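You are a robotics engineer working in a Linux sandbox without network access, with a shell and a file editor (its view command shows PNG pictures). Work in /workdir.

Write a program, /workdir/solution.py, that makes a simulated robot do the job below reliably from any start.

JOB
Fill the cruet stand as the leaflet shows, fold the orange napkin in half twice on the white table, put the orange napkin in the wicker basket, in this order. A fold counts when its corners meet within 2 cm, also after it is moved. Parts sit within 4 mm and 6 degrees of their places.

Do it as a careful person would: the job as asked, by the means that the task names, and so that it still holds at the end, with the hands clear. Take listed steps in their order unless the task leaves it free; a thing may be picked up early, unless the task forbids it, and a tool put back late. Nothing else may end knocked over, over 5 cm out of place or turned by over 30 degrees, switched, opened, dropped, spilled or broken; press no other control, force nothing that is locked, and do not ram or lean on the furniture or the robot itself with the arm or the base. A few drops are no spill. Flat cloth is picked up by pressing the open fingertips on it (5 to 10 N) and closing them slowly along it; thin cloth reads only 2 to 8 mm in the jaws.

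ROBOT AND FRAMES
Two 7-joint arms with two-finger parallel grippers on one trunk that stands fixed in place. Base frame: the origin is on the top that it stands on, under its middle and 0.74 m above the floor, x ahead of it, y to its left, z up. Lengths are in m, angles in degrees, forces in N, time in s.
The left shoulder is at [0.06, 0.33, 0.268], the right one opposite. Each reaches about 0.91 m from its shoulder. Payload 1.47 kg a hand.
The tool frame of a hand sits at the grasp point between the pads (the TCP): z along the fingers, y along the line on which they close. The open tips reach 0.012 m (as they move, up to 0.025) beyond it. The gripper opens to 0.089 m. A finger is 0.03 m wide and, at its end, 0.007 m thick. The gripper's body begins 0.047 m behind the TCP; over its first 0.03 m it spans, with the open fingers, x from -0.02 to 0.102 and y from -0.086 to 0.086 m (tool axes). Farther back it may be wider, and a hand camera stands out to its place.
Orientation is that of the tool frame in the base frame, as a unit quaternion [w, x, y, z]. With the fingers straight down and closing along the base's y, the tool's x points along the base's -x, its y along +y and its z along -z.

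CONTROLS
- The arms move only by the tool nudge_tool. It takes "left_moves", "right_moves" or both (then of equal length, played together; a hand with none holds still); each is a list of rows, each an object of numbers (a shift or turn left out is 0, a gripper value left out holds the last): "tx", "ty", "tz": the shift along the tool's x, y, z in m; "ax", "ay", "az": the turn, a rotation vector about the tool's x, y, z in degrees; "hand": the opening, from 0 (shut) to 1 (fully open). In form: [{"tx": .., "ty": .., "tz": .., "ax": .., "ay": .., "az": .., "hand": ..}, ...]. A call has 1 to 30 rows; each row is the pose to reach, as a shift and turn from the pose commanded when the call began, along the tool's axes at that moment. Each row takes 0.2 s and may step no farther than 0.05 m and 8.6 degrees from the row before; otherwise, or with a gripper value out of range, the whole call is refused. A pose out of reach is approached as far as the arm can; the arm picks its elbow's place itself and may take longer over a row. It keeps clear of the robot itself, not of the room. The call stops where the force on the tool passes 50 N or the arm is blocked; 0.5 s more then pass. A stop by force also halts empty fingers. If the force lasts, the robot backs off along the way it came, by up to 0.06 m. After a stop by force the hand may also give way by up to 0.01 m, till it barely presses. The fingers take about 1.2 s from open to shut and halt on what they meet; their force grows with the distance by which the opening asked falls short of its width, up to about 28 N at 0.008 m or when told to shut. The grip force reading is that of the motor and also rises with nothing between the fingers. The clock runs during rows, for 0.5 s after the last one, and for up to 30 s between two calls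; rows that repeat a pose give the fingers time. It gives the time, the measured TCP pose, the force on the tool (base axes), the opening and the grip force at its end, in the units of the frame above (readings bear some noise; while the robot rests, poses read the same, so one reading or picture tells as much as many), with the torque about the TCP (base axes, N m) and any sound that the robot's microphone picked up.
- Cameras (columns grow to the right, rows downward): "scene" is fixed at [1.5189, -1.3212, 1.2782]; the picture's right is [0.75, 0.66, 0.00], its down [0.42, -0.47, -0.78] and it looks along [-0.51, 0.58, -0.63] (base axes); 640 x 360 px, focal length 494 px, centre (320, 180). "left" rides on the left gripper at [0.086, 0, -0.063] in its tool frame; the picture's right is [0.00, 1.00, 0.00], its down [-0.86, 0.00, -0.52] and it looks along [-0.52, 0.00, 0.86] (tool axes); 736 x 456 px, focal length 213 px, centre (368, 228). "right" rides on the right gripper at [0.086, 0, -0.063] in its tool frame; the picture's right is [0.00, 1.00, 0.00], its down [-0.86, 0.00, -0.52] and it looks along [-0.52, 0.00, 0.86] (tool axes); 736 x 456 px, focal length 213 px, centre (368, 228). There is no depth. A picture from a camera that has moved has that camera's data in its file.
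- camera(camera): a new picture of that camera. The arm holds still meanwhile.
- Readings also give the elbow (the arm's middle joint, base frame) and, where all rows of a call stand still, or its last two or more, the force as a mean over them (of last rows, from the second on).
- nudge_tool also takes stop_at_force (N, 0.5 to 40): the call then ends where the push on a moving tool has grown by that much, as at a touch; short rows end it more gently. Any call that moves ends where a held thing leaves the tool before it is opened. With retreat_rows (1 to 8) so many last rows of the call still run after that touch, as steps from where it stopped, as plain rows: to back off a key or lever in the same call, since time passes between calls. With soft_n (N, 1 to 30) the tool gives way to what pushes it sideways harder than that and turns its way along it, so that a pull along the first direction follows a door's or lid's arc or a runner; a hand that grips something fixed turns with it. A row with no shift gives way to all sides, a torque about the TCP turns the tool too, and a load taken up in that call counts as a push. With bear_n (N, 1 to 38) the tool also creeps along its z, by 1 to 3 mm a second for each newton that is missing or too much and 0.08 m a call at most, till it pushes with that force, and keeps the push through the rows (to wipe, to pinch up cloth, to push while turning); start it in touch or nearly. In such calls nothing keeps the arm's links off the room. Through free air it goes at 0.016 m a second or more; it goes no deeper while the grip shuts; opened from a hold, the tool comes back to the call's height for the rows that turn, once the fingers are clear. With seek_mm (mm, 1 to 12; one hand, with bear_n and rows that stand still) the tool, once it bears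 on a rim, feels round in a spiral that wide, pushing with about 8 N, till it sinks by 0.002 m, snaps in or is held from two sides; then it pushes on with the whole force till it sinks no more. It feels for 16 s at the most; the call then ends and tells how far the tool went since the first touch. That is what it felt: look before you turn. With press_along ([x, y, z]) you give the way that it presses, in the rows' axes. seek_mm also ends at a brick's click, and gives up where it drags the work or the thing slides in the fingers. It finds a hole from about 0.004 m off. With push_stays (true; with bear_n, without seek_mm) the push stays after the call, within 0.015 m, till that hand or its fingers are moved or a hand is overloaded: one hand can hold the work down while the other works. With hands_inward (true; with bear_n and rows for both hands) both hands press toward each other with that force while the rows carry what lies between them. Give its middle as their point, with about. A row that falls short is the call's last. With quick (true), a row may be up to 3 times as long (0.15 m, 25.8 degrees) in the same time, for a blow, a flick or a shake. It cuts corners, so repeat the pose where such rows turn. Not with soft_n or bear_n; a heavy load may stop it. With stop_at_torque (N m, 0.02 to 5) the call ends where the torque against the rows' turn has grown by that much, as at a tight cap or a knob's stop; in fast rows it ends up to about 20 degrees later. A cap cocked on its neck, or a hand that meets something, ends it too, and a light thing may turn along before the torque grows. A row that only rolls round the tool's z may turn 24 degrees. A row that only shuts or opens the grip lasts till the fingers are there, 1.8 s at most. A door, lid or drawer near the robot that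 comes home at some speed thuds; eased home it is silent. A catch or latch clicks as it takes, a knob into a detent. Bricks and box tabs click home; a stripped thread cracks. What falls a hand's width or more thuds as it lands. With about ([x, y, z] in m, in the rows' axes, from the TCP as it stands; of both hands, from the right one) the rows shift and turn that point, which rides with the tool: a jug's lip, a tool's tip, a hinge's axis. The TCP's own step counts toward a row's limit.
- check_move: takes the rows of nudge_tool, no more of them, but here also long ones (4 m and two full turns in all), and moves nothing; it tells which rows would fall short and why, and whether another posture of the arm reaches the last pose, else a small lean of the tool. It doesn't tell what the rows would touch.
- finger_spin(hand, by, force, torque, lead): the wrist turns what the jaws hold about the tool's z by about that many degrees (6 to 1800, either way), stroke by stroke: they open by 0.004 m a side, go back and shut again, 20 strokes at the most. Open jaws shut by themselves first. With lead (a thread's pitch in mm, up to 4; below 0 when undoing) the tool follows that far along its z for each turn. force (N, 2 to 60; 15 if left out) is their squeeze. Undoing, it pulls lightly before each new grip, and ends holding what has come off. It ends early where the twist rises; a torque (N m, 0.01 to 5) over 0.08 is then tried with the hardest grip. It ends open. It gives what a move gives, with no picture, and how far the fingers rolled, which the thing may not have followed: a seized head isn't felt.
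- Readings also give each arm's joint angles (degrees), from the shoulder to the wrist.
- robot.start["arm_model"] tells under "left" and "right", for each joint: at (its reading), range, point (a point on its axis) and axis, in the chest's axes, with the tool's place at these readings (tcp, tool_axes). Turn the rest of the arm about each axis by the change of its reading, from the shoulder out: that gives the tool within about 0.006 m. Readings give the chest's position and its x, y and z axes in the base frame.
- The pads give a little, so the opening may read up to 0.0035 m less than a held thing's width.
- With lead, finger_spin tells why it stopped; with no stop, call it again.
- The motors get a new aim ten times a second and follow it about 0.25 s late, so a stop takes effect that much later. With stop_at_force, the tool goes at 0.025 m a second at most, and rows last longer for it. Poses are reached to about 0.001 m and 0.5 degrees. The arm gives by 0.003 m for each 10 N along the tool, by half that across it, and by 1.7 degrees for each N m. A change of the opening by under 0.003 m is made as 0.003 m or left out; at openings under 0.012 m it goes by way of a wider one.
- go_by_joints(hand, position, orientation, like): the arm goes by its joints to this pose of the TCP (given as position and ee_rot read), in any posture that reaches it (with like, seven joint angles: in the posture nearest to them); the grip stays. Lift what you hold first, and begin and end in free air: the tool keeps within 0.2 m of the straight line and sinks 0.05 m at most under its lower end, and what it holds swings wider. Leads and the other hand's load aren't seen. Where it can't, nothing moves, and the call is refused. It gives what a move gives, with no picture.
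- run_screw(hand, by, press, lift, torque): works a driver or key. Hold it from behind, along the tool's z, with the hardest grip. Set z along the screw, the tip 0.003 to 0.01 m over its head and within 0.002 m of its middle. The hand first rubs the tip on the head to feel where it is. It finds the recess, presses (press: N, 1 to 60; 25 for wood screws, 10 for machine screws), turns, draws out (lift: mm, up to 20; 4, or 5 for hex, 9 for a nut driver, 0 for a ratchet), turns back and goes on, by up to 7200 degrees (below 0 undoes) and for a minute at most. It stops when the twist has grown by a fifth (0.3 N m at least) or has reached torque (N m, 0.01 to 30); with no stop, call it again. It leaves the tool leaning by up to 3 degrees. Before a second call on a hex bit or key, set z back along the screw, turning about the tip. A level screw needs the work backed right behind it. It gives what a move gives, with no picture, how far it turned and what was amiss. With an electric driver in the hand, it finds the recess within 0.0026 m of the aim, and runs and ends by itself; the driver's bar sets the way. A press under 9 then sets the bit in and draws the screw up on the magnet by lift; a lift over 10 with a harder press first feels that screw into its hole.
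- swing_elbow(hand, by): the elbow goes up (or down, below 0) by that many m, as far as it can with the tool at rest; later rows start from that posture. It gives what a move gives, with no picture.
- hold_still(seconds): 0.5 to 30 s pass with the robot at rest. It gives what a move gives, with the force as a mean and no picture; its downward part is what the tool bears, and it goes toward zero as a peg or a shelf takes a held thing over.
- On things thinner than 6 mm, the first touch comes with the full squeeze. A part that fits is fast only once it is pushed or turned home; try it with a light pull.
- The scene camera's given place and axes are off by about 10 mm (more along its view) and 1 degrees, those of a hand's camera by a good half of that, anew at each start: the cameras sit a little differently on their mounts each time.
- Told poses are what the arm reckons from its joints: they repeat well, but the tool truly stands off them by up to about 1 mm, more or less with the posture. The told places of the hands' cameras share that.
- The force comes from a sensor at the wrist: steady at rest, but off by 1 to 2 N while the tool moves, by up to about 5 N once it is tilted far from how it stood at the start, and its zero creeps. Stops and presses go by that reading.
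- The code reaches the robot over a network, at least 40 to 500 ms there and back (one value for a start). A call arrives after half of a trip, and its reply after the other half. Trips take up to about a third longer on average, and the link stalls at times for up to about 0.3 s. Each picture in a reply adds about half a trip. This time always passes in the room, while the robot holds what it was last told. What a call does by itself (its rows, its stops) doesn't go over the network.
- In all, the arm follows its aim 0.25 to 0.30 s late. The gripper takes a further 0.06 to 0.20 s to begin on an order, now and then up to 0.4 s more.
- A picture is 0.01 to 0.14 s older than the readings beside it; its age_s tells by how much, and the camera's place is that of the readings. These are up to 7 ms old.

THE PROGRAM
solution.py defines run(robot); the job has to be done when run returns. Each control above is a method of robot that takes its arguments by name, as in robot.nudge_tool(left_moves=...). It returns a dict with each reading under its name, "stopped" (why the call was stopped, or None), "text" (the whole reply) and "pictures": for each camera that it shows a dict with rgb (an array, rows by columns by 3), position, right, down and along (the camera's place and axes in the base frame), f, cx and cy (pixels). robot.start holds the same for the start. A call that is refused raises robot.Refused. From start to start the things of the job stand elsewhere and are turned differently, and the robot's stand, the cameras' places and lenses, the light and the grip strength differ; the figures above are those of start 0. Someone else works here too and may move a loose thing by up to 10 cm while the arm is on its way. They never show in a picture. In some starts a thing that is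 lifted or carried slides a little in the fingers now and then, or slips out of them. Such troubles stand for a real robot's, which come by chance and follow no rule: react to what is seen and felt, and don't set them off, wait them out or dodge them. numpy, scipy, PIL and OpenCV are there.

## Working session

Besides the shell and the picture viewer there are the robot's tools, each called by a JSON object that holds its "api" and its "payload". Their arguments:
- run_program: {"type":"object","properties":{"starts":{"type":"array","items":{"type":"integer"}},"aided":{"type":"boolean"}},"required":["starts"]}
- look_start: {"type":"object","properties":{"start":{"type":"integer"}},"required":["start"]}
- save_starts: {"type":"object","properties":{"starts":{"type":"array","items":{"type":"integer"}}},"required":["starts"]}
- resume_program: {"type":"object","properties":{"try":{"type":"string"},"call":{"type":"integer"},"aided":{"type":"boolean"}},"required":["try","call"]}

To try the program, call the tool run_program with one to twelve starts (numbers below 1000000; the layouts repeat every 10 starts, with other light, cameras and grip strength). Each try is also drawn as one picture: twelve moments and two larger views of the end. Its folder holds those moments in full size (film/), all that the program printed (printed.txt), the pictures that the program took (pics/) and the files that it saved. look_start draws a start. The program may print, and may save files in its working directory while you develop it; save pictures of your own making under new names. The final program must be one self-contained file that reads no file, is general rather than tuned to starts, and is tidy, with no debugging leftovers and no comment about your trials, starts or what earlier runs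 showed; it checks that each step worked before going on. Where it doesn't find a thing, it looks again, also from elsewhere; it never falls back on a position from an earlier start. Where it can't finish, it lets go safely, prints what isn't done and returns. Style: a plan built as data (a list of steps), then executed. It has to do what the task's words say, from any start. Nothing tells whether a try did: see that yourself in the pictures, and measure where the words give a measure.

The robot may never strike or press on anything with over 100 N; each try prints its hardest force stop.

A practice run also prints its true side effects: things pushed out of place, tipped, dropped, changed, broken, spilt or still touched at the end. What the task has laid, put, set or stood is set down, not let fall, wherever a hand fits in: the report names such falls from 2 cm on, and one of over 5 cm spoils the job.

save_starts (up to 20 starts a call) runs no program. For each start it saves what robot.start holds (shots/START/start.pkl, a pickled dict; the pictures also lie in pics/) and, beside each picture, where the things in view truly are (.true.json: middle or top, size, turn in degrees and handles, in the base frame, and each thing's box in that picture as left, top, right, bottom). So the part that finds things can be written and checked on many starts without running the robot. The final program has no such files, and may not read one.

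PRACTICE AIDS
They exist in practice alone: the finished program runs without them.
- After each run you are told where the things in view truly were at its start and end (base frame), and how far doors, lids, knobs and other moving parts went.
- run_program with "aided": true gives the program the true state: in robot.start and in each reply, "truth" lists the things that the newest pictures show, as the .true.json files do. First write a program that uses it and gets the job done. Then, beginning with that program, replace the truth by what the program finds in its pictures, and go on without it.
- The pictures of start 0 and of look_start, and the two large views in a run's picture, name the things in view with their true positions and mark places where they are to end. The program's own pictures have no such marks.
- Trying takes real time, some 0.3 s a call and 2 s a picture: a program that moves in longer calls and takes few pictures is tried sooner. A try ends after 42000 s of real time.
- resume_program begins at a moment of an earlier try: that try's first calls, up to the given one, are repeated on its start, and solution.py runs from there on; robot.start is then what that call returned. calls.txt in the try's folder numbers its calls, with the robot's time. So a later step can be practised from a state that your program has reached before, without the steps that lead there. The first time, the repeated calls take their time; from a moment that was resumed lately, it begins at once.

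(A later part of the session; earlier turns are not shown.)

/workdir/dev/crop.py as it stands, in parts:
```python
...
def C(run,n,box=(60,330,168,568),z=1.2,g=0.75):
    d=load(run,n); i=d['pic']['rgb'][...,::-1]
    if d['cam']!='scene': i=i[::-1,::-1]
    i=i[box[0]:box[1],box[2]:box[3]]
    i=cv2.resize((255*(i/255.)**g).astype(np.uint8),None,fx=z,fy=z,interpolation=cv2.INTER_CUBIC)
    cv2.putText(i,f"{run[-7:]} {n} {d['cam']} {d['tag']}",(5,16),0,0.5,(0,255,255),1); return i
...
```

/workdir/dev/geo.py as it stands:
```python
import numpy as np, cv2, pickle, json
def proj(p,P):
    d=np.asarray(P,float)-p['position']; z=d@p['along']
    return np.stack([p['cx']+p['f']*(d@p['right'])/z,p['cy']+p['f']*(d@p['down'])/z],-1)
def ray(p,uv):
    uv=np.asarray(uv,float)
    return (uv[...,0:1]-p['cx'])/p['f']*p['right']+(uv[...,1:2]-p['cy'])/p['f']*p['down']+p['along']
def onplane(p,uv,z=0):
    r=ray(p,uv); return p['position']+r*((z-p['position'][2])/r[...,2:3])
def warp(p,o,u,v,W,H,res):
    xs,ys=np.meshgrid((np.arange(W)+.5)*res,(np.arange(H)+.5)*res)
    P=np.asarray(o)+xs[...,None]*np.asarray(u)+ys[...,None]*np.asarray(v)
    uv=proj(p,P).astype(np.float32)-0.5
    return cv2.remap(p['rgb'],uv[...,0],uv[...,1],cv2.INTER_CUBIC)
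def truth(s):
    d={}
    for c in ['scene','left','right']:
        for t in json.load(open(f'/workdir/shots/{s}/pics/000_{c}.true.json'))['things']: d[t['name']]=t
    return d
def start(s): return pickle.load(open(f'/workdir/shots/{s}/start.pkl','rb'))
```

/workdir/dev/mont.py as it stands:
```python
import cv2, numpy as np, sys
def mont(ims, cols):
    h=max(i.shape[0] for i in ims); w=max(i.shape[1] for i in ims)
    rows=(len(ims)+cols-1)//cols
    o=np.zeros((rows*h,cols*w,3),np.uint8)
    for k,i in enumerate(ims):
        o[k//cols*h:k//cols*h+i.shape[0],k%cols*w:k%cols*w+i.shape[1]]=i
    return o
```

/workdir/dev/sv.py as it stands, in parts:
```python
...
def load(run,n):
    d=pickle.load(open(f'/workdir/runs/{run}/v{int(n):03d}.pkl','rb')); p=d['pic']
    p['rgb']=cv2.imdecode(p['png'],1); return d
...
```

View /workdir/view/a.png

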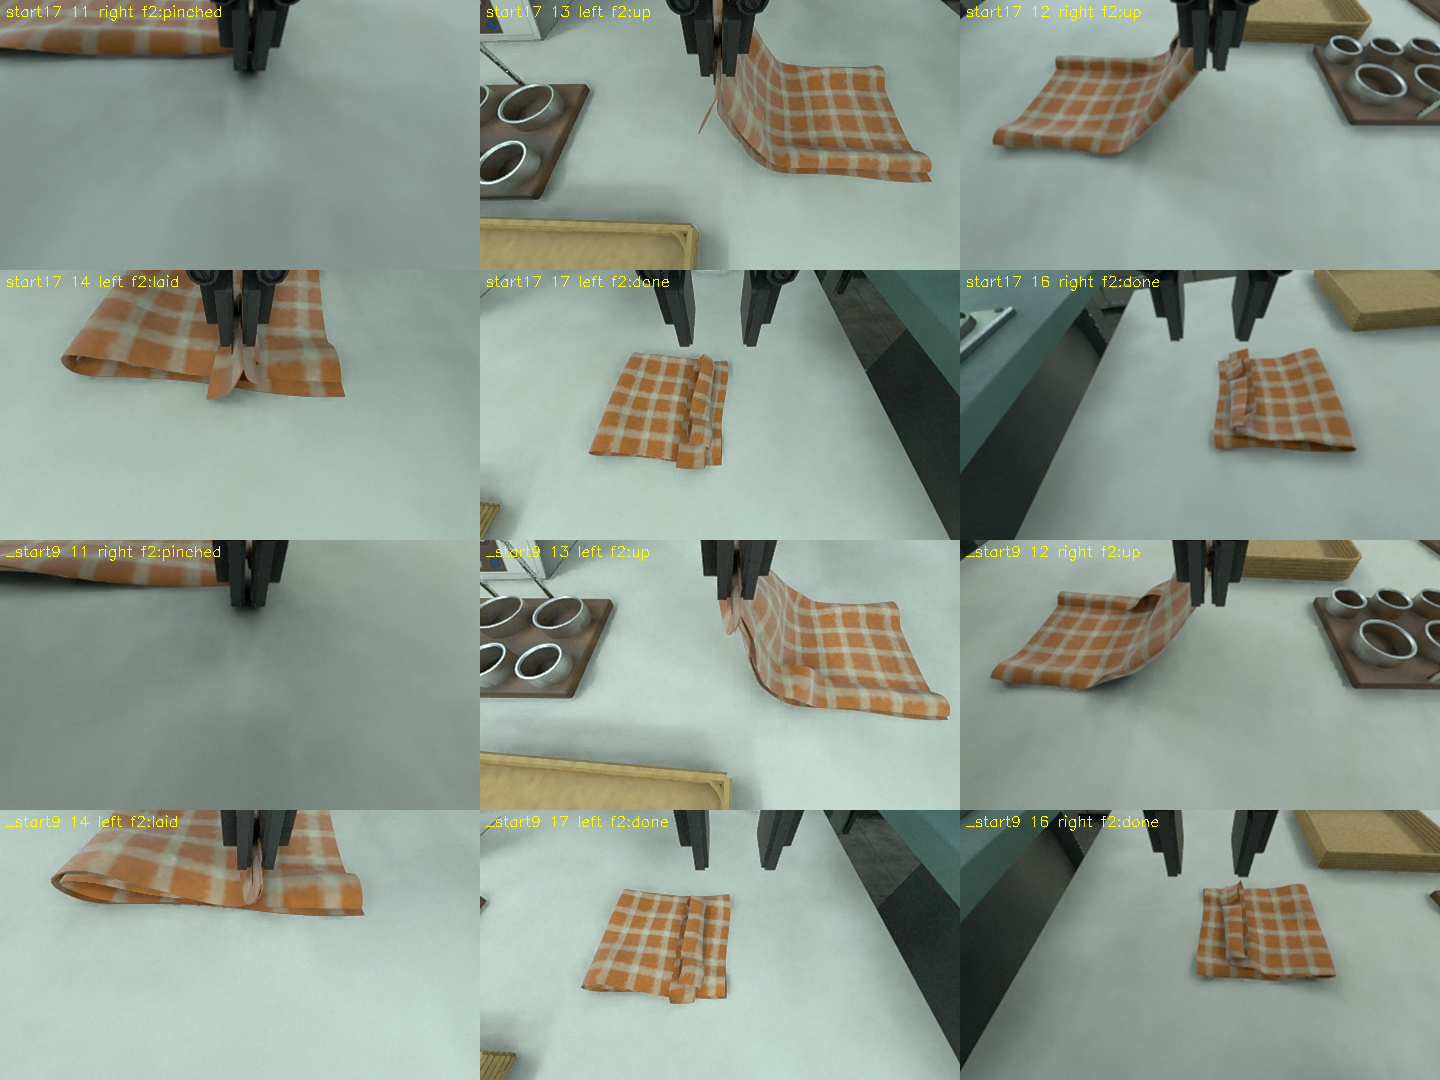

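```bash
cd /workdir; ls; ls dev src runs; wc -l src/* dev/*.py
```

```text
dev
pics
runs
shots
solution.py
src
start0
view
dev:
crop.py
e1.py
e2.py
e3.py
e4.py
e5.py
e6.py
e7.py
fitgeo.py
geo.py
he0.npy
hooks.py
keys.py
lib0.py
lib1.py
m1.py
mock.py
mont.py
own.py
show.py
sv.py

runs:
002_start3
003_start0
004_start0
004_start10
005_start0
005_start10
005_start5
005_start7
005_start8
005_start9
006_start0
007_start1
007_start16
007_start2
007_start3
007_start4
007_start8
008_start1
008_start16
008_start17
008_start2
008_start5
008_start6
008_start7
008_start9
009_start1
009_start10
009_start12
009_start16
009_start17
009_start2
009_start5
009_start6
009_start7
009_start9

src:
a_base.py
  211 src/a_base.py
   12 dev/crop.py
   30 dev/e1.py
   46 dev/e2.py
   45 dev/e3.py
   22 dev/e4.py
   58 dev/e5.py
  103 dev/e6.py
   95 dev/e7.py
   54 dev/fitgeo.py
   20 dev/geo.py
   21 dev/hooks.py
    5 dev/keys.py
   51 dev/lib0.py
   56 dev/lib1.py
   15 dev/m1.py
   26 dev/mock.py
    8 dev/mont.py
    6 dev/own.py
   10 dev/show.py
   12 dev/sv.py
  906 total
```

```bash
cd /workdir; cat src/a_base.py; cat dev/hooks.py dev/keys.py
```

```text
import itertools
from collections import namedtuple

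import cv2
import numpy as np
from scipy import ndimage
from scipy.optimize import least_squares
from scipy.spatial.transform import Rotation

# ------------------------------------------------------------------ the robot

HANDS = ("left", "right")
SHOULDER = {"left": np.array([0.06, 0.33, 0.268]), "right": np.array([0.06, -0.33, 0.268])}
FULL_OPENING = 0.089
TIP = 0.025                  # how far nearly shut fingertips reach beyond the TCP
WRIST_BACK, WRIST_SIDE = 0.247, 0.076
UPPER_ARM, FOREARM = 0.2977, 0.3511
LEAST_ARM_RISE = 20.0        # the elbow stays this far up, to pass over the leaflet
UP = np.array([0.0, 0.0, 1.0])

Pose = namedtuple("Pose", "p R")


class Trouble(Exception):
    """A step did not work out."""


class Slipped(Trouble):
    """A held thing left the fingers."""


def heading(degrees):
    return np.array([np.cos(np.radians(degrees)), np.sin(np.radians(degrees))])


def bearing(v):
    return float(np.degrees(np.arctan2(v[1], v[0])))


def wrap(degrees):
    return (degrees + 180.0) % 360.0 - 180.0


def unit(v):
    return v / (np.linalg.norm(v, axis=-1, keepdims=True) + 1e-12)


def spin(degrees):
    return Rotation.from_euler("z", degrees, degrees=True).as_matrix()


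def tip_over(lean):
    """The turn that tips the vertical toward the level vector lean (its length in degrees)."""
    return Rotation.from_rotvec([-lean[1], lean[0], 0.0], degrees=True).as_matrix()


def attitude(camera_side, lean=(0.0, 0.0)):
    """Fingers down, the camera toward the bearing camera_side, the wrist leaning by lean."""
    return tip_over(lean) @ spin(camera_side) @ np.diag([1.0, -1.0, -1.0])


def lean_of(axis):
    """The lean of an upward axis, as tip_over takes it."""
    return unit(axis[:2]) * np.degrees(np.arccos(np.clip(axis[2], -1, 1)))


def side_and_lean(R):
    lean = lean_of(-R[:, 2])
    return bearing(tip_over(lean).T @ R[:, 0]), lean


def at_tip(point, R):
    return Pose(np.asarray(point, float) - TIP * R[:, 2], R)


def tip_of(pose):
    return pose.p + TIP * pose.R[:, 2]


def shifted(pose, by):
    return Pose(pose.p + by, pose.R)


def within_reach(hand, pose, least_rise=LEAST_ARM_RISE):
    """Whether the arm holds the pose with its elbow well up and not folded tight."""
    z = pose.R[:, 2]
    flange = pose.p - WRIST_BACK * z - SHOULDER[hand]
    wrist = flange - WRIST_SIDE * unit(flange - (flange @ z) * z)
    d = np.linalg.norm(wrist)
    if not 0.17 < d < 0.635:
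        return False
    bend = np.arccos((UPPER_ARM ** 2 + d ** 2 - FOREARM ** 2) / (2 * UPPER_ARM * d))
    return np.degrees(bend + np.arcsin(wrist[2] / d)) >= least_rise


def between(a, b, count):
    turn = Rotation.from_matrix(a.R.T @ b.R).as_rotvec()
    return [Pose(a.p + (b.p - a.p) * k / count,
                 a.R @ Rotation.from_rotvec(turn * k / count).as_matrix())
            for k in range(1, count + 1)]


def rows_needed(a, b, step):
    angle = np.degrees(Rotation.from_matrix(a.R.T @ b.R).magnitude())
    return max(1, int(np.ceil(max(np.linalg.norm(b.p - a.p) / step, angle / 8.0))))


class Arms:
    """The robot's controls, in terms of poses in the base frame."""

    def __init__(self, robot):
        self.robot = robot
        self.state = dict(robot.start)

    def call(self, control, **arguments):
        try:
            reply = getattr(self.robot, control)(**arguments)
        except self.robot.Refused as refusal:
            raise Trouble(f"{control} was refused: {refusal}")
        self.state.update(reply)
        return reply

    def pose(self, hand):
        w, x, y, z = self.state[hand + "_ee_rot"]
        return Pose(np.array(self.state[hand + "_position"], float),
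                    Rotation.from_quat([x, y, z, w]).as_matrix())

    def opening(self, hand):
        return self.state[hand + "_opening"]

    def force(self, hand):
        return np.array(self.state[hand + "_wrist_force"], float)

    def _row(self, hand, goal, opening):
        now = self.pose(hand)
        shift = now.R.T @ (goal.p - now.p)
        turn = Rotation.from_matrix(now.R.T @ goal.R).as_rotvec(degrees=True)
        row = dict(zip(("tx", "ty", "tz", "ax", "ay", "az"), map(float, (*shift, *turn))))
        if opening is not None:
            row["hand"] = min(1.0, opening / FULL_OPENING)
        return row

    def follow(self, waypoints, step=0.04, opening=None, **options):
        """Lead the hands together through waypoints, each a dict of hand: Pose.

        Returns whether a touch that was asked for (stop_at_force) ended the move.
        """
        last = {hand: self.pose(hand) for hand in waypoints[0]}
        path = []
        for waypoint in waypoints:
            count = max(rows_needed(last[h], waypoint[h], step) for h in last)
            legs = {h: between(last[h], waypoint[h], count) for h in last}
            path += [{h: legs[h][k] for h in last} for k in range(count)]
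            last = waypoint
        for part in np.array_split(np.arange(len(path)), -(-len(path) // 20)):
            moves = {h + "_moves": [self._row(h, path[k][h], opening) for k in part] for h in last}
            stopped = self.call("nudge_tool", **moves, **options)["stopped"]
            if stopped and "left the tool" in stopped:
                raise Slipped(stopped)
            if stopped and "as was asked" in stopped:
                return True
            if stopped:
                raise Trouble(stopped)
        for hand, goal in last.items():
            if np.linalg.norm(self.pose(hand).p - goal.p) > 0.015:
                raise Trouble(f"the {hand} hand fell short of its goal")
        return False

    def move(self, hand, *poses, **options):
        return self.follow([{hand: pose} for pose in poses], **options)

    def arc(self, hand, goal, count=8):
        """Poses from here to goal that turn the hand the way round that its wrist joint allows."""
        now = self.pose(hand)
        (side0, lean0), (side1, lean1) = side_and_lean(now.R), side_and_lean(goal.R)
        out0, out1 = (bearing(pose.p - SHOULDER[hand]) for pose in (now, goal))
        joint = self.state[hand + "_joint angles"][6] * (1 if hand == "left" else -1)
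        rough = wrap(side1 - out1) - joint + out1 - out0
        turn = rough + wrap(side1 - side0 - rough)
        return [Pose(now.p + (goal.p - now.p) * t, attitude(side0 + turn * t, lean0 + (lean1 - lean0) * t))
                for t in np.arange(1, count + 1) / count]

    def grip(self, hands, opening):
        row = {"hand": min(1.0, opening / FULL_OPENING)}
        self.call("nudge_tool", **{hand + "_moves": [row] for hand in hands})

    def raise_elbow(self, hand):
        """Swing the elbow back up if it has wandered to one side."""
        elbow = np.array(self.state[hand + "_elbow"]) - SHOULDER[hand]
        pose = self.pose(hand)
        out = unit((pose.p - WRIST_BACK * pose.R[:, 2] - SHOULDER[hand])[:2])
        if abs(out[0] * elbow[1] - out[1] * elbow[0]) > 0.25 * abs(elbow[2]):
            self.call("swing_elbow", hand=hand, by=0.15)


# ------------------------------------------------------------------ the things

Kind = namedtuple("Kind", "outline radius height grasp grasp_width")
BOTTLE = Kind(((0.0, 0.0225), (0.062, 0.0225), (0.086, 0.0095), (0.1, 0.0092), (0.1, 0.0105),
               (0.108, 0.0105), (0.113, 0.003), (0.128, 0.0025)), 0.0225, 0.128, 0.102, 0.021)
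SHAKER = Kind(((0.0, 0.016), (0.059, 0.016), (0.064, 0.01), (0.066, 0.002)), 0.016, 0.066, 0.045, 0.032)
CUP = Kind(((0.0, 0.016), (0.043, 0.016), (0.043, 0.012), (0.066, 0.012)), 0.016, 0.066, 0.039, 0.032)
PAD = 0.013                  # the grasp height of a cruet lies this far beyond the TCP

# The stand in its own frame: x from the handle toward the small rings.
BOARD_HALF, BOARD_TOP, RING_TOP = np.array([0.0678, 0.1097]), 0.012, 0.0317
RINGS = ([(-0.0236, 0.072 * k, 0.0252) for k in (-1, 0, 1)]
         + [(0.0424, 0.056 * k, 0.0187) for k in (-1.5, -0.5, 0.5, 1.5)])
HANDLE = np.array([(-0.063, y, z) for y, z in ((-0.036, 0.012), (-0.036, 0.143), (-0.03, 0.155), (-0.018, 0.16),
                                               (0.018, 0.16), (0.03, 0.155), (0.036, 0.143), (0.036, 0.012))])
TRAY_FLOOR = 0.004
# ---- development hooks (never part of the final program)
import pickle, sys, time, json
LOG=open('log.txt','w',buffering=1)
def log(*a): print(*a,file=LOG)
TRUTH={}; TAG=['']; NPIC=[0]; NCALL=[0]
def tag(s): TAG[0]=s; log('##',s)
def _note(reply):
    for t in reply.get('truth') or []: TRUTH[t['name']]=t
_call=Arms.call
def _logged(self,control,**a):
    r=_call(self,control,**a); _note(r); NCALL[0]+=1
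    if control=='camera':
        p=dict(r['pictures'][a['camera']]); n=f"v{NPIC[0]:03d}"; NPIC[0]+=1
        p['png']=cv2.imencode('.png',p.pop('rgb'))[1]
        pickle.dump({'pic':p,'cam':a['camera'],'tag':TAG[0],'truth':r.get('truth'),'st':{k:v for k,v in self.state.items() if k.startswith(('left_','right_','time'))}},open(n+'.pkl','wb'))
        log(NCALL[0],'pic',n,a['camera'],TAG[0])
    else:
        hs=[h for h in HANDS if h+'_moves' in a or a.get('hand')==h]
        log(NCALL[0],f"{self.state['time_s']:.1f}",control[:6],{k:v for k,v in a.items() if 'moves' not in k} or '',*[f"{h[0].upper()}{len(a.get(h+'_moves',[]))} {self.state[h+'_position']} F{self.state[h+'_wrist_force']} o{self.state[h+'_opening']} g{self.state[h+'_finger_force']} J{self.state[h+'_joint angles']}" for h in hs],r['stopped'] or '',{k:v for k,v in r.items() if 'sound' in k} or '')
    return r
Arms.call=_logged
KEYS={0: [1.5189, -1.3212, 1.2782], 1: [0.9404, -0.6714, 1.1221], 2: [1.0626, -0.7783, 1.0618], 3: [1.0503, 0.8657, 1.0641], 4: [1.0118, -0.5262, 1.098], 5: [0.9328, -0.9006, 0.9283], 6: [1.2064, 0.8439, 1.2965], 7: [1.0581, 0.5806, 1.1113], 8: [1.1185, -0.9251, 1.4035], 9: [1.0326, -0.9259, 0.9563], 10: [0.7777, -1.0269, 0.8725], 11: [1.0116, -1.1749, 1.1002], 12: [1.0293, -0.8537, 1.0238], 13: [1.0589, -0.64, 0.9019], 14: [1.2025, -1.4376, 1.182], 15: [1.0995, -0.5753, 1.1729], 16: [0.8624, -0.6647, 1.1892], 17: [0.9785, 0.6123, 1.1249], 18: [0.9003, 0.5086, 1.1704], 19: [1.238, -1.1471, 1.1384]}
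def which(robot):
    p=robot.start['pictures']['scene']['position']
    for k,v in KEYS.items():
        if np.abs(np.array(v)-p).max()<1e-3: return k
```

```bash
cd /workdir; cat dev/e7.py; cat dev/own.py dev/crop.py dev/sv.py
```

```text
SIGN={'right':-1,'left':1}
def reaching(hand,tip,side,lean,toward,limit=40):
    for more in range(0,limit+1,2):
        pose=at_tip(tip,attitude(side,np.asarray(lean)+toward*more))
        if within_reach(hand,pose): return pose
    return None
class Hem:
    def __init__(s,width,inward,splay): s.width=width; s.inward=inward; s.splay=splay
    def poses(s,middle,across,z,air=True):
        v=heading(across); out={}
        for h,g in SIGN.items():
            tip=np.r_[middle+g*v*s.width/2,z]; side=across+(180 if (h=='left')==s.inward else 0)
            home=unit((SHOULDER[h]-tip)[:2])
            P=reaching(h,tip,side,g*v*s.splay[h],home if air else v*np.sign(v@home),40 if air else 20)
            if P is None: raise Trouble(f'{h} cannot reach {tip}')
            out[h]=shifted(P,UP*(0.015*abs(P.R[2,0])+0.015*abs(P.R[2,1])))
        return out
def run(robot):
    k=which(robot); A=Arms(robot); _note(robot.start)
    V={7:((-.002,.04),(.005,.04),.010,6),17:((-.003,.05),(.005,.055),.010,6),6:((-.002,.04),(.01,.05),.016,6),
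       16:((.004,.04),(.01,.07),.010,6),2:((-.002,.04),(.005,.055),.016,4),12:((-.004,.046),(.015,.045),.007,6),1:((-.002,.04),(.004,.076),.010,4),
       9:((-.002,.04),(.005,.055),.010,9),5:((-.003,.05),(.02,.06),.010,6),10:((-.002,.04),(.0,.04),.010,4)}[k]
    print(V); SIDE=0.021; ZS=V[2]
    def pic(s,*cs):
        for c in cs: tag(s); A.call('camera',camera=c)
        t=TRUTH['orange napkin']; log(s,'own',t['own_corners'],'out',t['corners'],t['top_z'])
        return np.array(t['own_corners'])[:,:2],np.array(t['corners'])[:,:2]
    def go(goal,op):
        L={h:A.arc(h,goal[h]) for h in goal}; A.follow([{h:L[h][i] for h in L} for i in range(8)],step=0.045,opening=op)
    ops=lambda: [A.opening('right'),A.opening('left')]
    def pinch(H,hem,ac,u,near,op):
        m=hem+u*(near+op/2); ext=max(0,op-0.04)*0.2
        A.follow([H.poses(m,ac,z,False) for z in (0.04,0.014)],opening=op)
        A.follow([H.poses(m,ac,0.004-ext,False)])
        n=int(op/0.007)
        rows=[{}]*3+[{'hand':float(x)} for x in np.linspace(op/0.089,0.014/0.089,n)[1:]]+[{'hand':0.0}]
        A.call('nudge_tool',left_moves=rows,right_moves=rows,bear_n=V[3]); o=[ops()]
        rows=[{'tz':-0.002},{'tz':-0.004},{'tz':-0.005},{'tz':-0.005},{'tz':-0.006},{'tz':-0.006}]
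        A.call('nudge_tool',left_moves=rows,right_moves=rows); o.append(ops())
        pic(TAG[0][:2]+':pinched','right')
        A.follow([H.poses(m,ac,0.03,False)],step=0.008); o.append(ops())
        print(' pinch',o); return m
    def letgo(name,H,e,ac,u,G,z):
        A.grip(HANDS,0.028); pic(name+':open','left')
        A.follow([H.poses(e+u*0.0,ac,z),H.poses(e+u*0.012,ac,z+0.015),H.poses(e+u*0.012,ac,0.06)],step=0.015)
        A.follow([H.poses(e+u*0.0,ac,0.18)])
        return pic(name+':done','right','left')
    def fold(name,H,hem,ac,u,o,ac2,lower,near,op,z):
        m=pinch(H,hem,ac,u,near,op); G=near+op; r=0.171-G
        A.follow([H.poses(o,ac2,r+0.02)],step=0.025)
        C,_=pic(name+':up','right','left'); e,ac3=lower(C); u=heading(bearing(u)+wrap(ac3-ac))
        A.follow([H.poses(e+u*(-0.171+r*np.cos(t)),ac3,z+r*np.sin(t)) for t in np.radians([65,35,0])],step=0.02)
        pic(name+':laid','left')
        return letgo(name,H,e,ac3,u,G,z)
    try:
        ty=TRUTH['white table']['top'][1]; sy=TRUTH['cruet stand']['centre'][1]
        C=np.array(TRUTH['orange napkin']['own_corners'])[:,:2]; c=C.mean(0)
        ix=[int(np.argmax((C-c)@np.array(d))) for d in [(-1,-1),(-1,1),(1,-1),(1,1)]]; nr,nl,fr,fl=C[ix]
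        ac=bearing(nl-nr); hem=(nr+nl)/2; u=heading(ac-90)
        H=Hem(np.linalg.norm(nl-nr)-2*SIDE-0.002,True,{'right':0,'left':-15 if nl[1]>ty+0.53 else 0})
        A.follow([{h:Pose(np.r_[A.pose(h).p[:2],0.36],A.pose(h).R) for h in HANDS}])
        A.move('right',Pose(np.array([0.5,A.pose('right').p[1],0.36]),A.pose('right').R))
        P=H.poses(hem,ac,0.22,False)
        go({'left':P['left'],'right':at_tip([0.52,-0.15,0.33],attitude(ac))},0.04); A.raise_elbow('right'); A.raise_elbow('left')
        A.follow([P]); A.raise_elbow('right'); pic('f1:start','right','left')
        y0=min(hem[1]-0.1715,ty+0.595-0.41)
        C,O=fold('f1',H,hem,ac,u,np.array([0.32,y0+0.1715]),90,lambda C:((C[ix[2]]+C[ix[3]])/2,bearing(C[ix[3]]-C[ix[2]])),*V[0],ZS)
        mm=lambda a,b: np.round(1000*(C[ix[a]]-C[ix[b]])).astype(int).tolist()
        print('fold1',mm(0,2),mm(1,3))
        corner=(C[ix[0]]+C[ix[2]])/2; ac=bearing((C[ix[1]]+C[ix[3]])/2-corner)-90; u=heading(ac+90)
        H=Hem(0.16-2*SIDE,False,{'right':8,'left':6}); hem=corner-heading(ac)*0.08
        P=H.poses(hem,ac,0.17,False)
        go({'right':P['right'],'left':at_tip([0.55,hem[1]+0.2,0.2],attitude(ac))},0.04); A.follow([P]); A.raise_elbow('right'); A.raise_elbow('left')
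        pic('f2:hover','right','left')
        def lower(C):
            l=(C[ix[1]]+C[ix[3]])/2; a=bearing(l-tip_of(A.pose('left'))[:2]-heading(ac)*SIDE)-90
            return l-heading(a)*0.08,a
        C,O=fold('f2',H,hem,ac,u,hem-u*0.02,ac,lower,*V[1],ZS+0.004)
        print('fold2',mm(0,2),mm(1,2),mm(3,2))
        corner=C.mean(0); ac=ac+90; u=heading(ac+90)
        H=Hem(0.155-2*SIDE,False,{'right':8,'left':6}); hem=corner-heading(ac)*0.0775
        P=H.poses(hem,ac,0.17,False)
        go({'right':H.poses(hem-[0.05,0.0],ac,0.22,False)['right'],'left':at_tip([0.55,hem[1]+0.22,0.2],attitude(45))},0.04); go(P,0.04); A.raise_elbow('right'); A.raise_elbow('left')
        pic('c:hover','right','left')
        m=pinch(H,hem,ac,u,*V[1]); G=sum(V[1])
        B=TRUTH['wicker basket inside']; b=np.array(B['top'][:2]); ac2=B['yaw']; u=heading(ac2+90); hang=0.165-G
        A.follow([H.poses(m+[0.03,0],ac,0.19)],step=0.025); pic('c:up','left')
        A.follow([H.poses(np.array([0.66,m[1]]),ac,0.2),H.poses(b-u*0.095,ac2,0.19)],step=0.03)
        pic('c:hang','right','scene')
        e=b+u*0.07
        A.follow([H.poses(b-u*0.095,ac2,hang+0.015),H.poses(e-u*G,ac2,ZS+0.01)],step=0.02)
        pic('c:laid','right')
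        C,O=letgo('c',H,e-u*0.012,ac2,u,G,ZS+0.01); print('basket',mm(0,2),mm(1,2),mm(3,2))
    except Trouble as e:
        print('TROUBLE',TAG[0],e); pic('trouble','right','left')
import sys,re,ast,numpy as np
for run in sys.argv[1:]:
    print('==',run)
    for l in open(f'/workdir/runs/{run}/log.txt'):
        m=re.match(r'(\S+) own (\[\[.*?\]\]) out (\[\[.*?\]\]) (\S+)',l)
        if m: print(f'{m[1]:11s}',' '.join('(%d,%d,%d)'%tuple(np.round(np.array(c)*1000)) for c in ast.literal_eval(m[2])),m[4])
import sys; sys.path.insert(0,'/workdir/dev')
from sv import *
def C(run,n,box=(60,330,168,568),z=1.2,g=0.75):
    d=load(run,n); i=d['pic']['rgb'][...,::-1]
    if d['cam']!='scene': i=i[::-1,::-1]
    i=i[box[0]:box[1],box[2]:box[3]]
    i=cv2.resize((255*(i/255.)**g).astype(np.uint8),None,fx=z,fy=z,interpolation=cv2.INTER_CUBIC)
    cv2.putText(i,f"{run[-7:]} {n} {d['cam']} {d['tag']}",(5,16),0,0.5,(0,255,255),1); return i
def find(run,tag,cam):
    for l in open(f'/workdir/runs/{run}/log.txt'):
        w=l.split()
        if len(w)>4 and w[1]=='pic' and w[3]==cam and ' '.join(w[4:])==tag: yield int(w[2][1:])
import sys; sys.path.insert(0,'/workdir/dev')
from mont import *
import pickle
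def load(run,n):
    d=pickle.load(open(f'/workdir/runs/{run}/v{int(n):03d}.pkl','rb')); p=d['pic']
    p['rgb']=cv2.imdecode(p['png'],1); return d
def L(run,n):
    d=load(run,n); i=d['pic']['rgb'][...,::-1]
    if d['cam']!='scene': i=i[::-1,::-1]
    i=np.ascontiguousarray(i); cv2.putText(i,f"{n} {d['cam']} {d['tag']}",(5,20),0,0.6,(0,255,255),2); return i
if __name__=='__main__':
    cv2.imwrite('/workdir/view/a.png',mont([L(sys.argv[1],n) for n in sys.argv[2:]],2))
```

```bash
cd /workdir
python - <<'E'
import sys; sys.path.insert(0,'dev')
from crop import *
d=load('009_start7',0)
for t in d['truth']:
    if 'napkin' in t['name'] or 'basket' in t['name']: print(t)
E
grep -h "pic v" runs/009_start7/log.txt | awk '{printf "%s:%s:%s ", $3,$4,$5}'; echo; for r in runs/009_*; do echo $r; cat $r/printed.txt | cut -c1-200; done; cat dev/mock.py
```

```text
{'name': 'orange napkin', 'centre': [0.653, 0.349, 0.0], 'corners': [[0.479, 0.513, 0.001], [0.494, 0.17, 0.001], [0.836, 0.179, 0.001], [0.821, 0.522, 0.001]], 'top_z': 0.002, 'own_corners': [[0.836, 0.179, 0.001], [0.821, 0.522, 0.001], [0.479, 0.513, 0.001], [0.494, 0.17, 0.001]], 'lies_open': 1.0}
{'name': 'wicker basket inside', 'top': [0.694, -0.009, 0.004], 'size': [0.228, 0.228], 'yaw': 88.0}
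{'name': 'wicker basket', 'centre': [0.694, -0.009, 0.019], 'size': [0.24, 0.24, 0.038], 'yaw': 88.0, 'tilt': 0, 'foot_top_z': [0.0, 0.038]}
{'name': 'salad spinner basket', 'centre': [0.2, 0.755, 0.169], 'moves': 'turns', 'axis': [0.0, 0.0, -1.0], 'pivot': [0.2, 0.755, 0.129], 'now': -0.0, 'shut_open': [0.0, 360.0]}
v000:right:f1:start v001:left:f1:start v002:right:f1:pinched v003:right:f1:up v004:left:f1:up v005:left:f1:laid v006:left:f1:open v007:right:f1:done v008:left:f1:done v009:right:f2:hover v010:left:f2:hover v011:right:f2:pinched v012:right:f2:up v013:left:f2:up v014:left:f2:laid v015:left:f2:open v016:right:f2:done v017:left:f2:done v018:right:c:hover v019:left:c:hover v020:right:c::pinched v021:left:c:up v022:right:c:hang v023:scene:c:hang v024:right:c:laid v025:left:c:open v026:right:c:done v027:left:c:done 
runs/009_start1
((-0.002, 0.04), (0.004, 0.076), 0.01, 4)
 pinch [[0.0024, 0.0021], [0.0024, 0.0021], [0.0024, 0.0021]]
fold1 [-28, 4] [-14, 0]
 pinch [[0.0455, 0.0469], [0.0483, 0.0469], [0.0483, 0.0465]]
TROUBLE f2:up right cannot reach [0.38121969 0.47294804 0.06619546]
runs/009_start10
((-0.002, 0.04), (0.0, 0.04), 0.01, 4)
 pinch [[0.0025, 0.0025], [0.0025, 0.0025], [0.0025, 0.0025]]
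fold1 [-12, 7] [-22, -4]
 pinch [[0.0025, 0.004], [0.0025, 0.004], [0.0025, 0.004]]
fold2 [48, 132] [36, 128] [69, 129]
 pinch [[0.0027, 0.002], [0.0025, 0.002], [0.0025, 0.002]]
basket [-14, 132] [26, 90] [46, 35]
runs/009_start12
((-0.004, 0.046), (0.015, 0.045), 0.007, 6)
 pinch [[0.0032, 0.0027], [0.002, 0.002], [0.002, 0.002]]
fold1 [-43, 4] [-28, -3]
 pinch [[0.0, 0.0035], [0.0, 0.0035], [0.0, 0.0035]]
fold2 [-57, -2] [-31, 52] [0, 59]
 pinch [[0.0015, 0.004], [0.0015, 0.0035], [0.0015, 0.0035]]
basket [-151, 40] [-88, 89] [10, -73]
runs/009_start16
((0.004, 0.04), (0.01, 0.07), 0.01, 6)
 pinch [[0.0012, 0.0017], [0.0, 0.0017], [0.0, 0.0017]]
TROUBLE f1:up right cannot reach [0.64285479 0.29910993 0.01      ]
runs/009_start17
((-0.003, 0.05), (0.005, 0.055), 0.01, 6)
 pinch [[0.0032, 0.0024], [0.002, 0.0024], [0.002, 0.0024]]
fold1 [-49, 4] [-30, -3]
 pinch [[0.0092, 0.006], [0.0032, 0.0048], [0.0032, 0.0048]]
fold2 [-55, 15] [-46, 50] [-7, 50]
 pinch [[0.002, 0.0024], [0.002, 0.0024], [0.002, 0.0024]]
basket [-73, 49] [74, -91] [77, -68]
runs/009_start2
((-0.002, 0.04), (0.005, 0.055), 0.016, 4)
 pinch [[0.0024, 0.0019], [0.0024, 0.0019], [0.0024, 0.0019]]
fold1 [-33, 4] [-34, -2]
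 pinch [[0.0031, 0.0031], [0.0029, 0.0029], [0.0029, 0.0029]]
fold2 [21, 126] [28, 137] [58, 137]
 pinch [[0.0012, 0.0031], [0.0012, 0.0031], [0.0012, 0.0031]]
basket [97, 110] [166, 101] [194, -9]
runs/009_start5
((-0.003, 0.05), (0.02, 0.06), 0.01, 6)
 pinch [[0.0019, 0.0024], [0.0019, 0.0019], [0.0019, 0.0019]]
fold1 [-43, 4] [-35, -4]
 pinch [[0.0, 0.0036], [0.0, 0.0036], [0.0, 0.0036]]
TROUBLE f2:open right cannot reach [0.4322939  0.41272902 0.014     ]
runs/009_start6
((-0.002, 0.04), (0.01, 0.05), 0.016, 6)
 pinch [[0.0024, 0.0024], [0.0024, 0.0024], [0.0024, 0.0024]]
fold1 [-32, 3] [-32, -3]
 pinch [[0.0299, 0.0293], [0.0323, 0.0323], [0.0323, 0.0323]]
TROUBLE f2:open right cannot reach [0.37054658 0.4639018  0.02      ]
runs/009_start7
((-0.002, 0.04), (0.005, 0.04), 0.01, 6)
 pinch [[0.0024, 0.0032], [0.0024, 0.002], [0.0024, 0.002]]
fold1 [-40, 3] [-23, -3]
 pinch [[0.0028, 0.0044], [0.0028, 0.0044], [0.0028, 0.0044]]
fold2 [47, 98] [43, 81] [76, 76]
 pinch [[0.0076, 0.0108], [0.0024, 0.0104], [0.002, 0.0104]]
basket [135, 19] [95, 101] [131, -132]
runs/009_start9
((-0.002, 0.04), (0.005, 0.055), 0.01, 9)
 pinch [[0.0036, 0.0024], [0.002, 0.0024], [0.002, 0.0024]]
fold1 [-41, 2] [-24, -4]
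 pinch [[0.0036, 0.0048], [0.0036, 0.0048], [0.0036, 0.0048]]
fold2 [-48, 10] [-40, 60] [-9, 62]
 pinch [[0.0076, 0.002], [0.0048, 0.0016], [0.0016, 0.0016]]
basket [-43, 89] [-35, 106] [96, -27]
import sys, os; sys.path.insert(0,'/workdir/dev'); sys.path.insert(0,'/workdir')
from geo import *
from scipy.spatial.transform import Rotation as Rot
class Mock:
    class Refused(Exception): pass
    def __init__(s,k):
        s.start=start(k); s.start['truth']=list(truth(k).values()); s.st={a:b for a,b in s.start.items() if a not in('pictures','truth')}; s.st['stopped']=None; s.st['text']=''
    def nudge_tool(s,left_moves=None,right_moves=None,**kw):
        for h,rows in (('left',left_moves),('right',right_moves)):
            if not rows: continue
            assert len(rows)<=30
            w,x,y,z=s.st[h+'_ee_rot']; R=Rot.from_quat([x,y,z,w]); p=np.array(s.st[h+'_position']); lt=np.zeros(3); lr=Rot.identity()
            for r in rows:
                t=np.array([r.get(k,0) for k in('tx','ty','tz')]); q=Rot.from_rotvec([r.get(k,0) for k in('ax','ay','az')],degrees=True)
                assert np.linalg.norm(t-lt)<=0.05 and np.degrees((lr.inv()*q).magnitude())<=8.6,(t,lt); lt,lr=t,q
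                if 'hand' in r: assert 0<=r['hand']<=1; s.st[h+'_opening']=max(0.002,r['hand']*0.089)
            s.st[h+'_position']=(p+R.apply(t)).round(4).tolist(); x,y,z,w=(R*q).as_quat(); s.st[h+'_ee_rot']=[w,x,y,z]; s.st['time_s']+=0.2*len(rows)+0.5
        return dict(s.st)
    def camera(s,camera): return {'pictures':{camera:s.start['pictures'][camera]},'truth':s.start['truth']}
    def swing_elbow(s,**k): return dict(s.st)
    def hold_still(s,**k): return dict(s.st)
if __name__=='__main__':
    os.makedirs('/tmp/mock',exist_ok=True); os.chdir('/tmp/mock')
    import solution
    if len(sys.argv)>2: solution.within_reach=lambda *a,**k: True
    solution.run(Mock(int(sys.argv[1])))
```

```bash
cd /workdir; python - <<'E'
import sys; sys.path.insert(0,'dev')
from crop import *
for run,ns in (('009_start7',(3,8,17,27)),('009_start9',(8,17)),('008_start7',(6,8,10))):
  for n in ns:
    d=load(run,n)
    for t in d['truth']:
        if 'napkin' in t['name']: print(run,d['tag'],{k:v for k,v in t.items() if k not in('name','centre')})
cv2.imwrite('view/a.png',mont([C('009_start7',3,(0,456,0,736),1.0),C('009_start7',4,(0,456,0,736),1.0),C('009_start7',9,(0,456,0,736),1.0),C('009_start9',11,(60,290,180,550),1.99)[:456,:736]],2))
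E
```

```text
009_start7 f1:up {'corners': [[0.319, 0.501, 0.153], [0.32, 0.163, 0.17], [0.531, 0.154, 0.001], [0.526, 0.498, 0.001]], 'top_z': 0.17, 'own_corners': [[0.531, 0.154, 0.001], [0.526, 0.498, 0.001], [0.318, 0.5, 0.153], [0.32, 0.163, 0.153]], 'lies_open': 0.68}
009_start7 f1:done {'corners': [[0.372, 0.496, 0.014], [0.385, 0.159, 0.017], [0.541, 0.156, 0.001], [0.522, 0.497, 0.001]], 'top_z': 0.017, 'own_corners': [[0.541, 0.156, 0.001], [0.522, 0.497, 0.001], [0.499, 0.494, 0.003], [0.501, 0.159, 0.006]], 'lies_open': 0.47}
009_start7 f2:done {'corners': [[0.38, 0.236, 0.019], [0.507, 0.198, 0.015], [0.54, 0.343, 0.001], [0.394, 0.381, 0.011]], 'top_z': 0.056, 'own_corners': [[0.464, 0.267, 0.056], [0.54, 0.343, 0.001], [0.507, 0.348, 0.003], [0.511, 0.365, 0.015]], 'lies_open': 0.23}
009_start7 c:done {'corners': [[0.637, -0.028, 0.016], [0.778, -0.076, 0.022], [0.813, 0.12, 0.051], [0.723, 0.155, 0.026]], 'top_z': 0.08, 'own_corners': [[0.628, 0.054, 0.005], [0.759, -0.078, 0.005], [0.723, 0.155, 0.026], [0.763, 0.073, 0.025]], 'lies_open': 0.27}
009_start9 f1:done {'corners': [[0.372, 0.392, 0.01], [0.385, 0.055, 0.016], [0.544, 0.052, 0.001], [0.524, 0.394, 0.001]], 'top_z': 0.018, 'own_corners': [[0.544, 0.052, 0.001], [0.524, 0.394, 0.001], [0.5, 0.39, 0.003], [0.503, 0.054, 0.007]], 'lies_open': 0.47}
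009_start9 f2:done {'corners': [[0.381, 0.088, 0.018], [0.528, 0.08, 0.016], [0.534, 0.244, 0.001], [0.382, 0.248, 0.009]], 'top_z': 0.024, 'own_corners': [[0.543, 0.182, 0.014], [0.534, 0.244, 0.001], [0.503, 0.242, 0.003], [0.495, 0.192, 0.022]], 'lies_open': 0.25}
008_start7 f1:back {'corners': [[0.342, 0.482, 0.001], [0.341, 0.138, 0.001], [0.492, 0.149, 0.001], [0.481, 0.488, 0.019]], 'top_z': 0.044, 'own_corners': [[0.341, 0.138, 0.001], [0.342, 0.482, 0.001], [0.356, 0.479, 0.027], [0.361, 0.143, 0.027]], 'lies_open': 0.47}
008_start7 f1:done {'corners': [[0.297, 0.467, 0.013], [0.362, 0.14, 0.016], [0.515, 0.169, 0.001], [0.453, 0.503, 0.019]], 'top_z': 0.019, 'own_corners': [[0.368, 0.138, 0.001], [0.318, 0.477, 0.001], [0.307, 0.468, 0.001], [0.372, 0.142, 0.002]], 'lies_open': 0.53}
008_start7 f2:hover {'corners': [[0.297, 0.467, 0.013], [0.362, 0.14, 0.016], [0.515, 0.169, 0.001], [0.453, 0.503, 0.019]], 'top_z': 0.019, 'own_corners': [[0.368, 0.138, 0.001], [0.318, 0.477, 0.001], [0.307, 0.468, 0.001], [0.372, 0.142, 0.002]], 'lies_open': 0.53}
```

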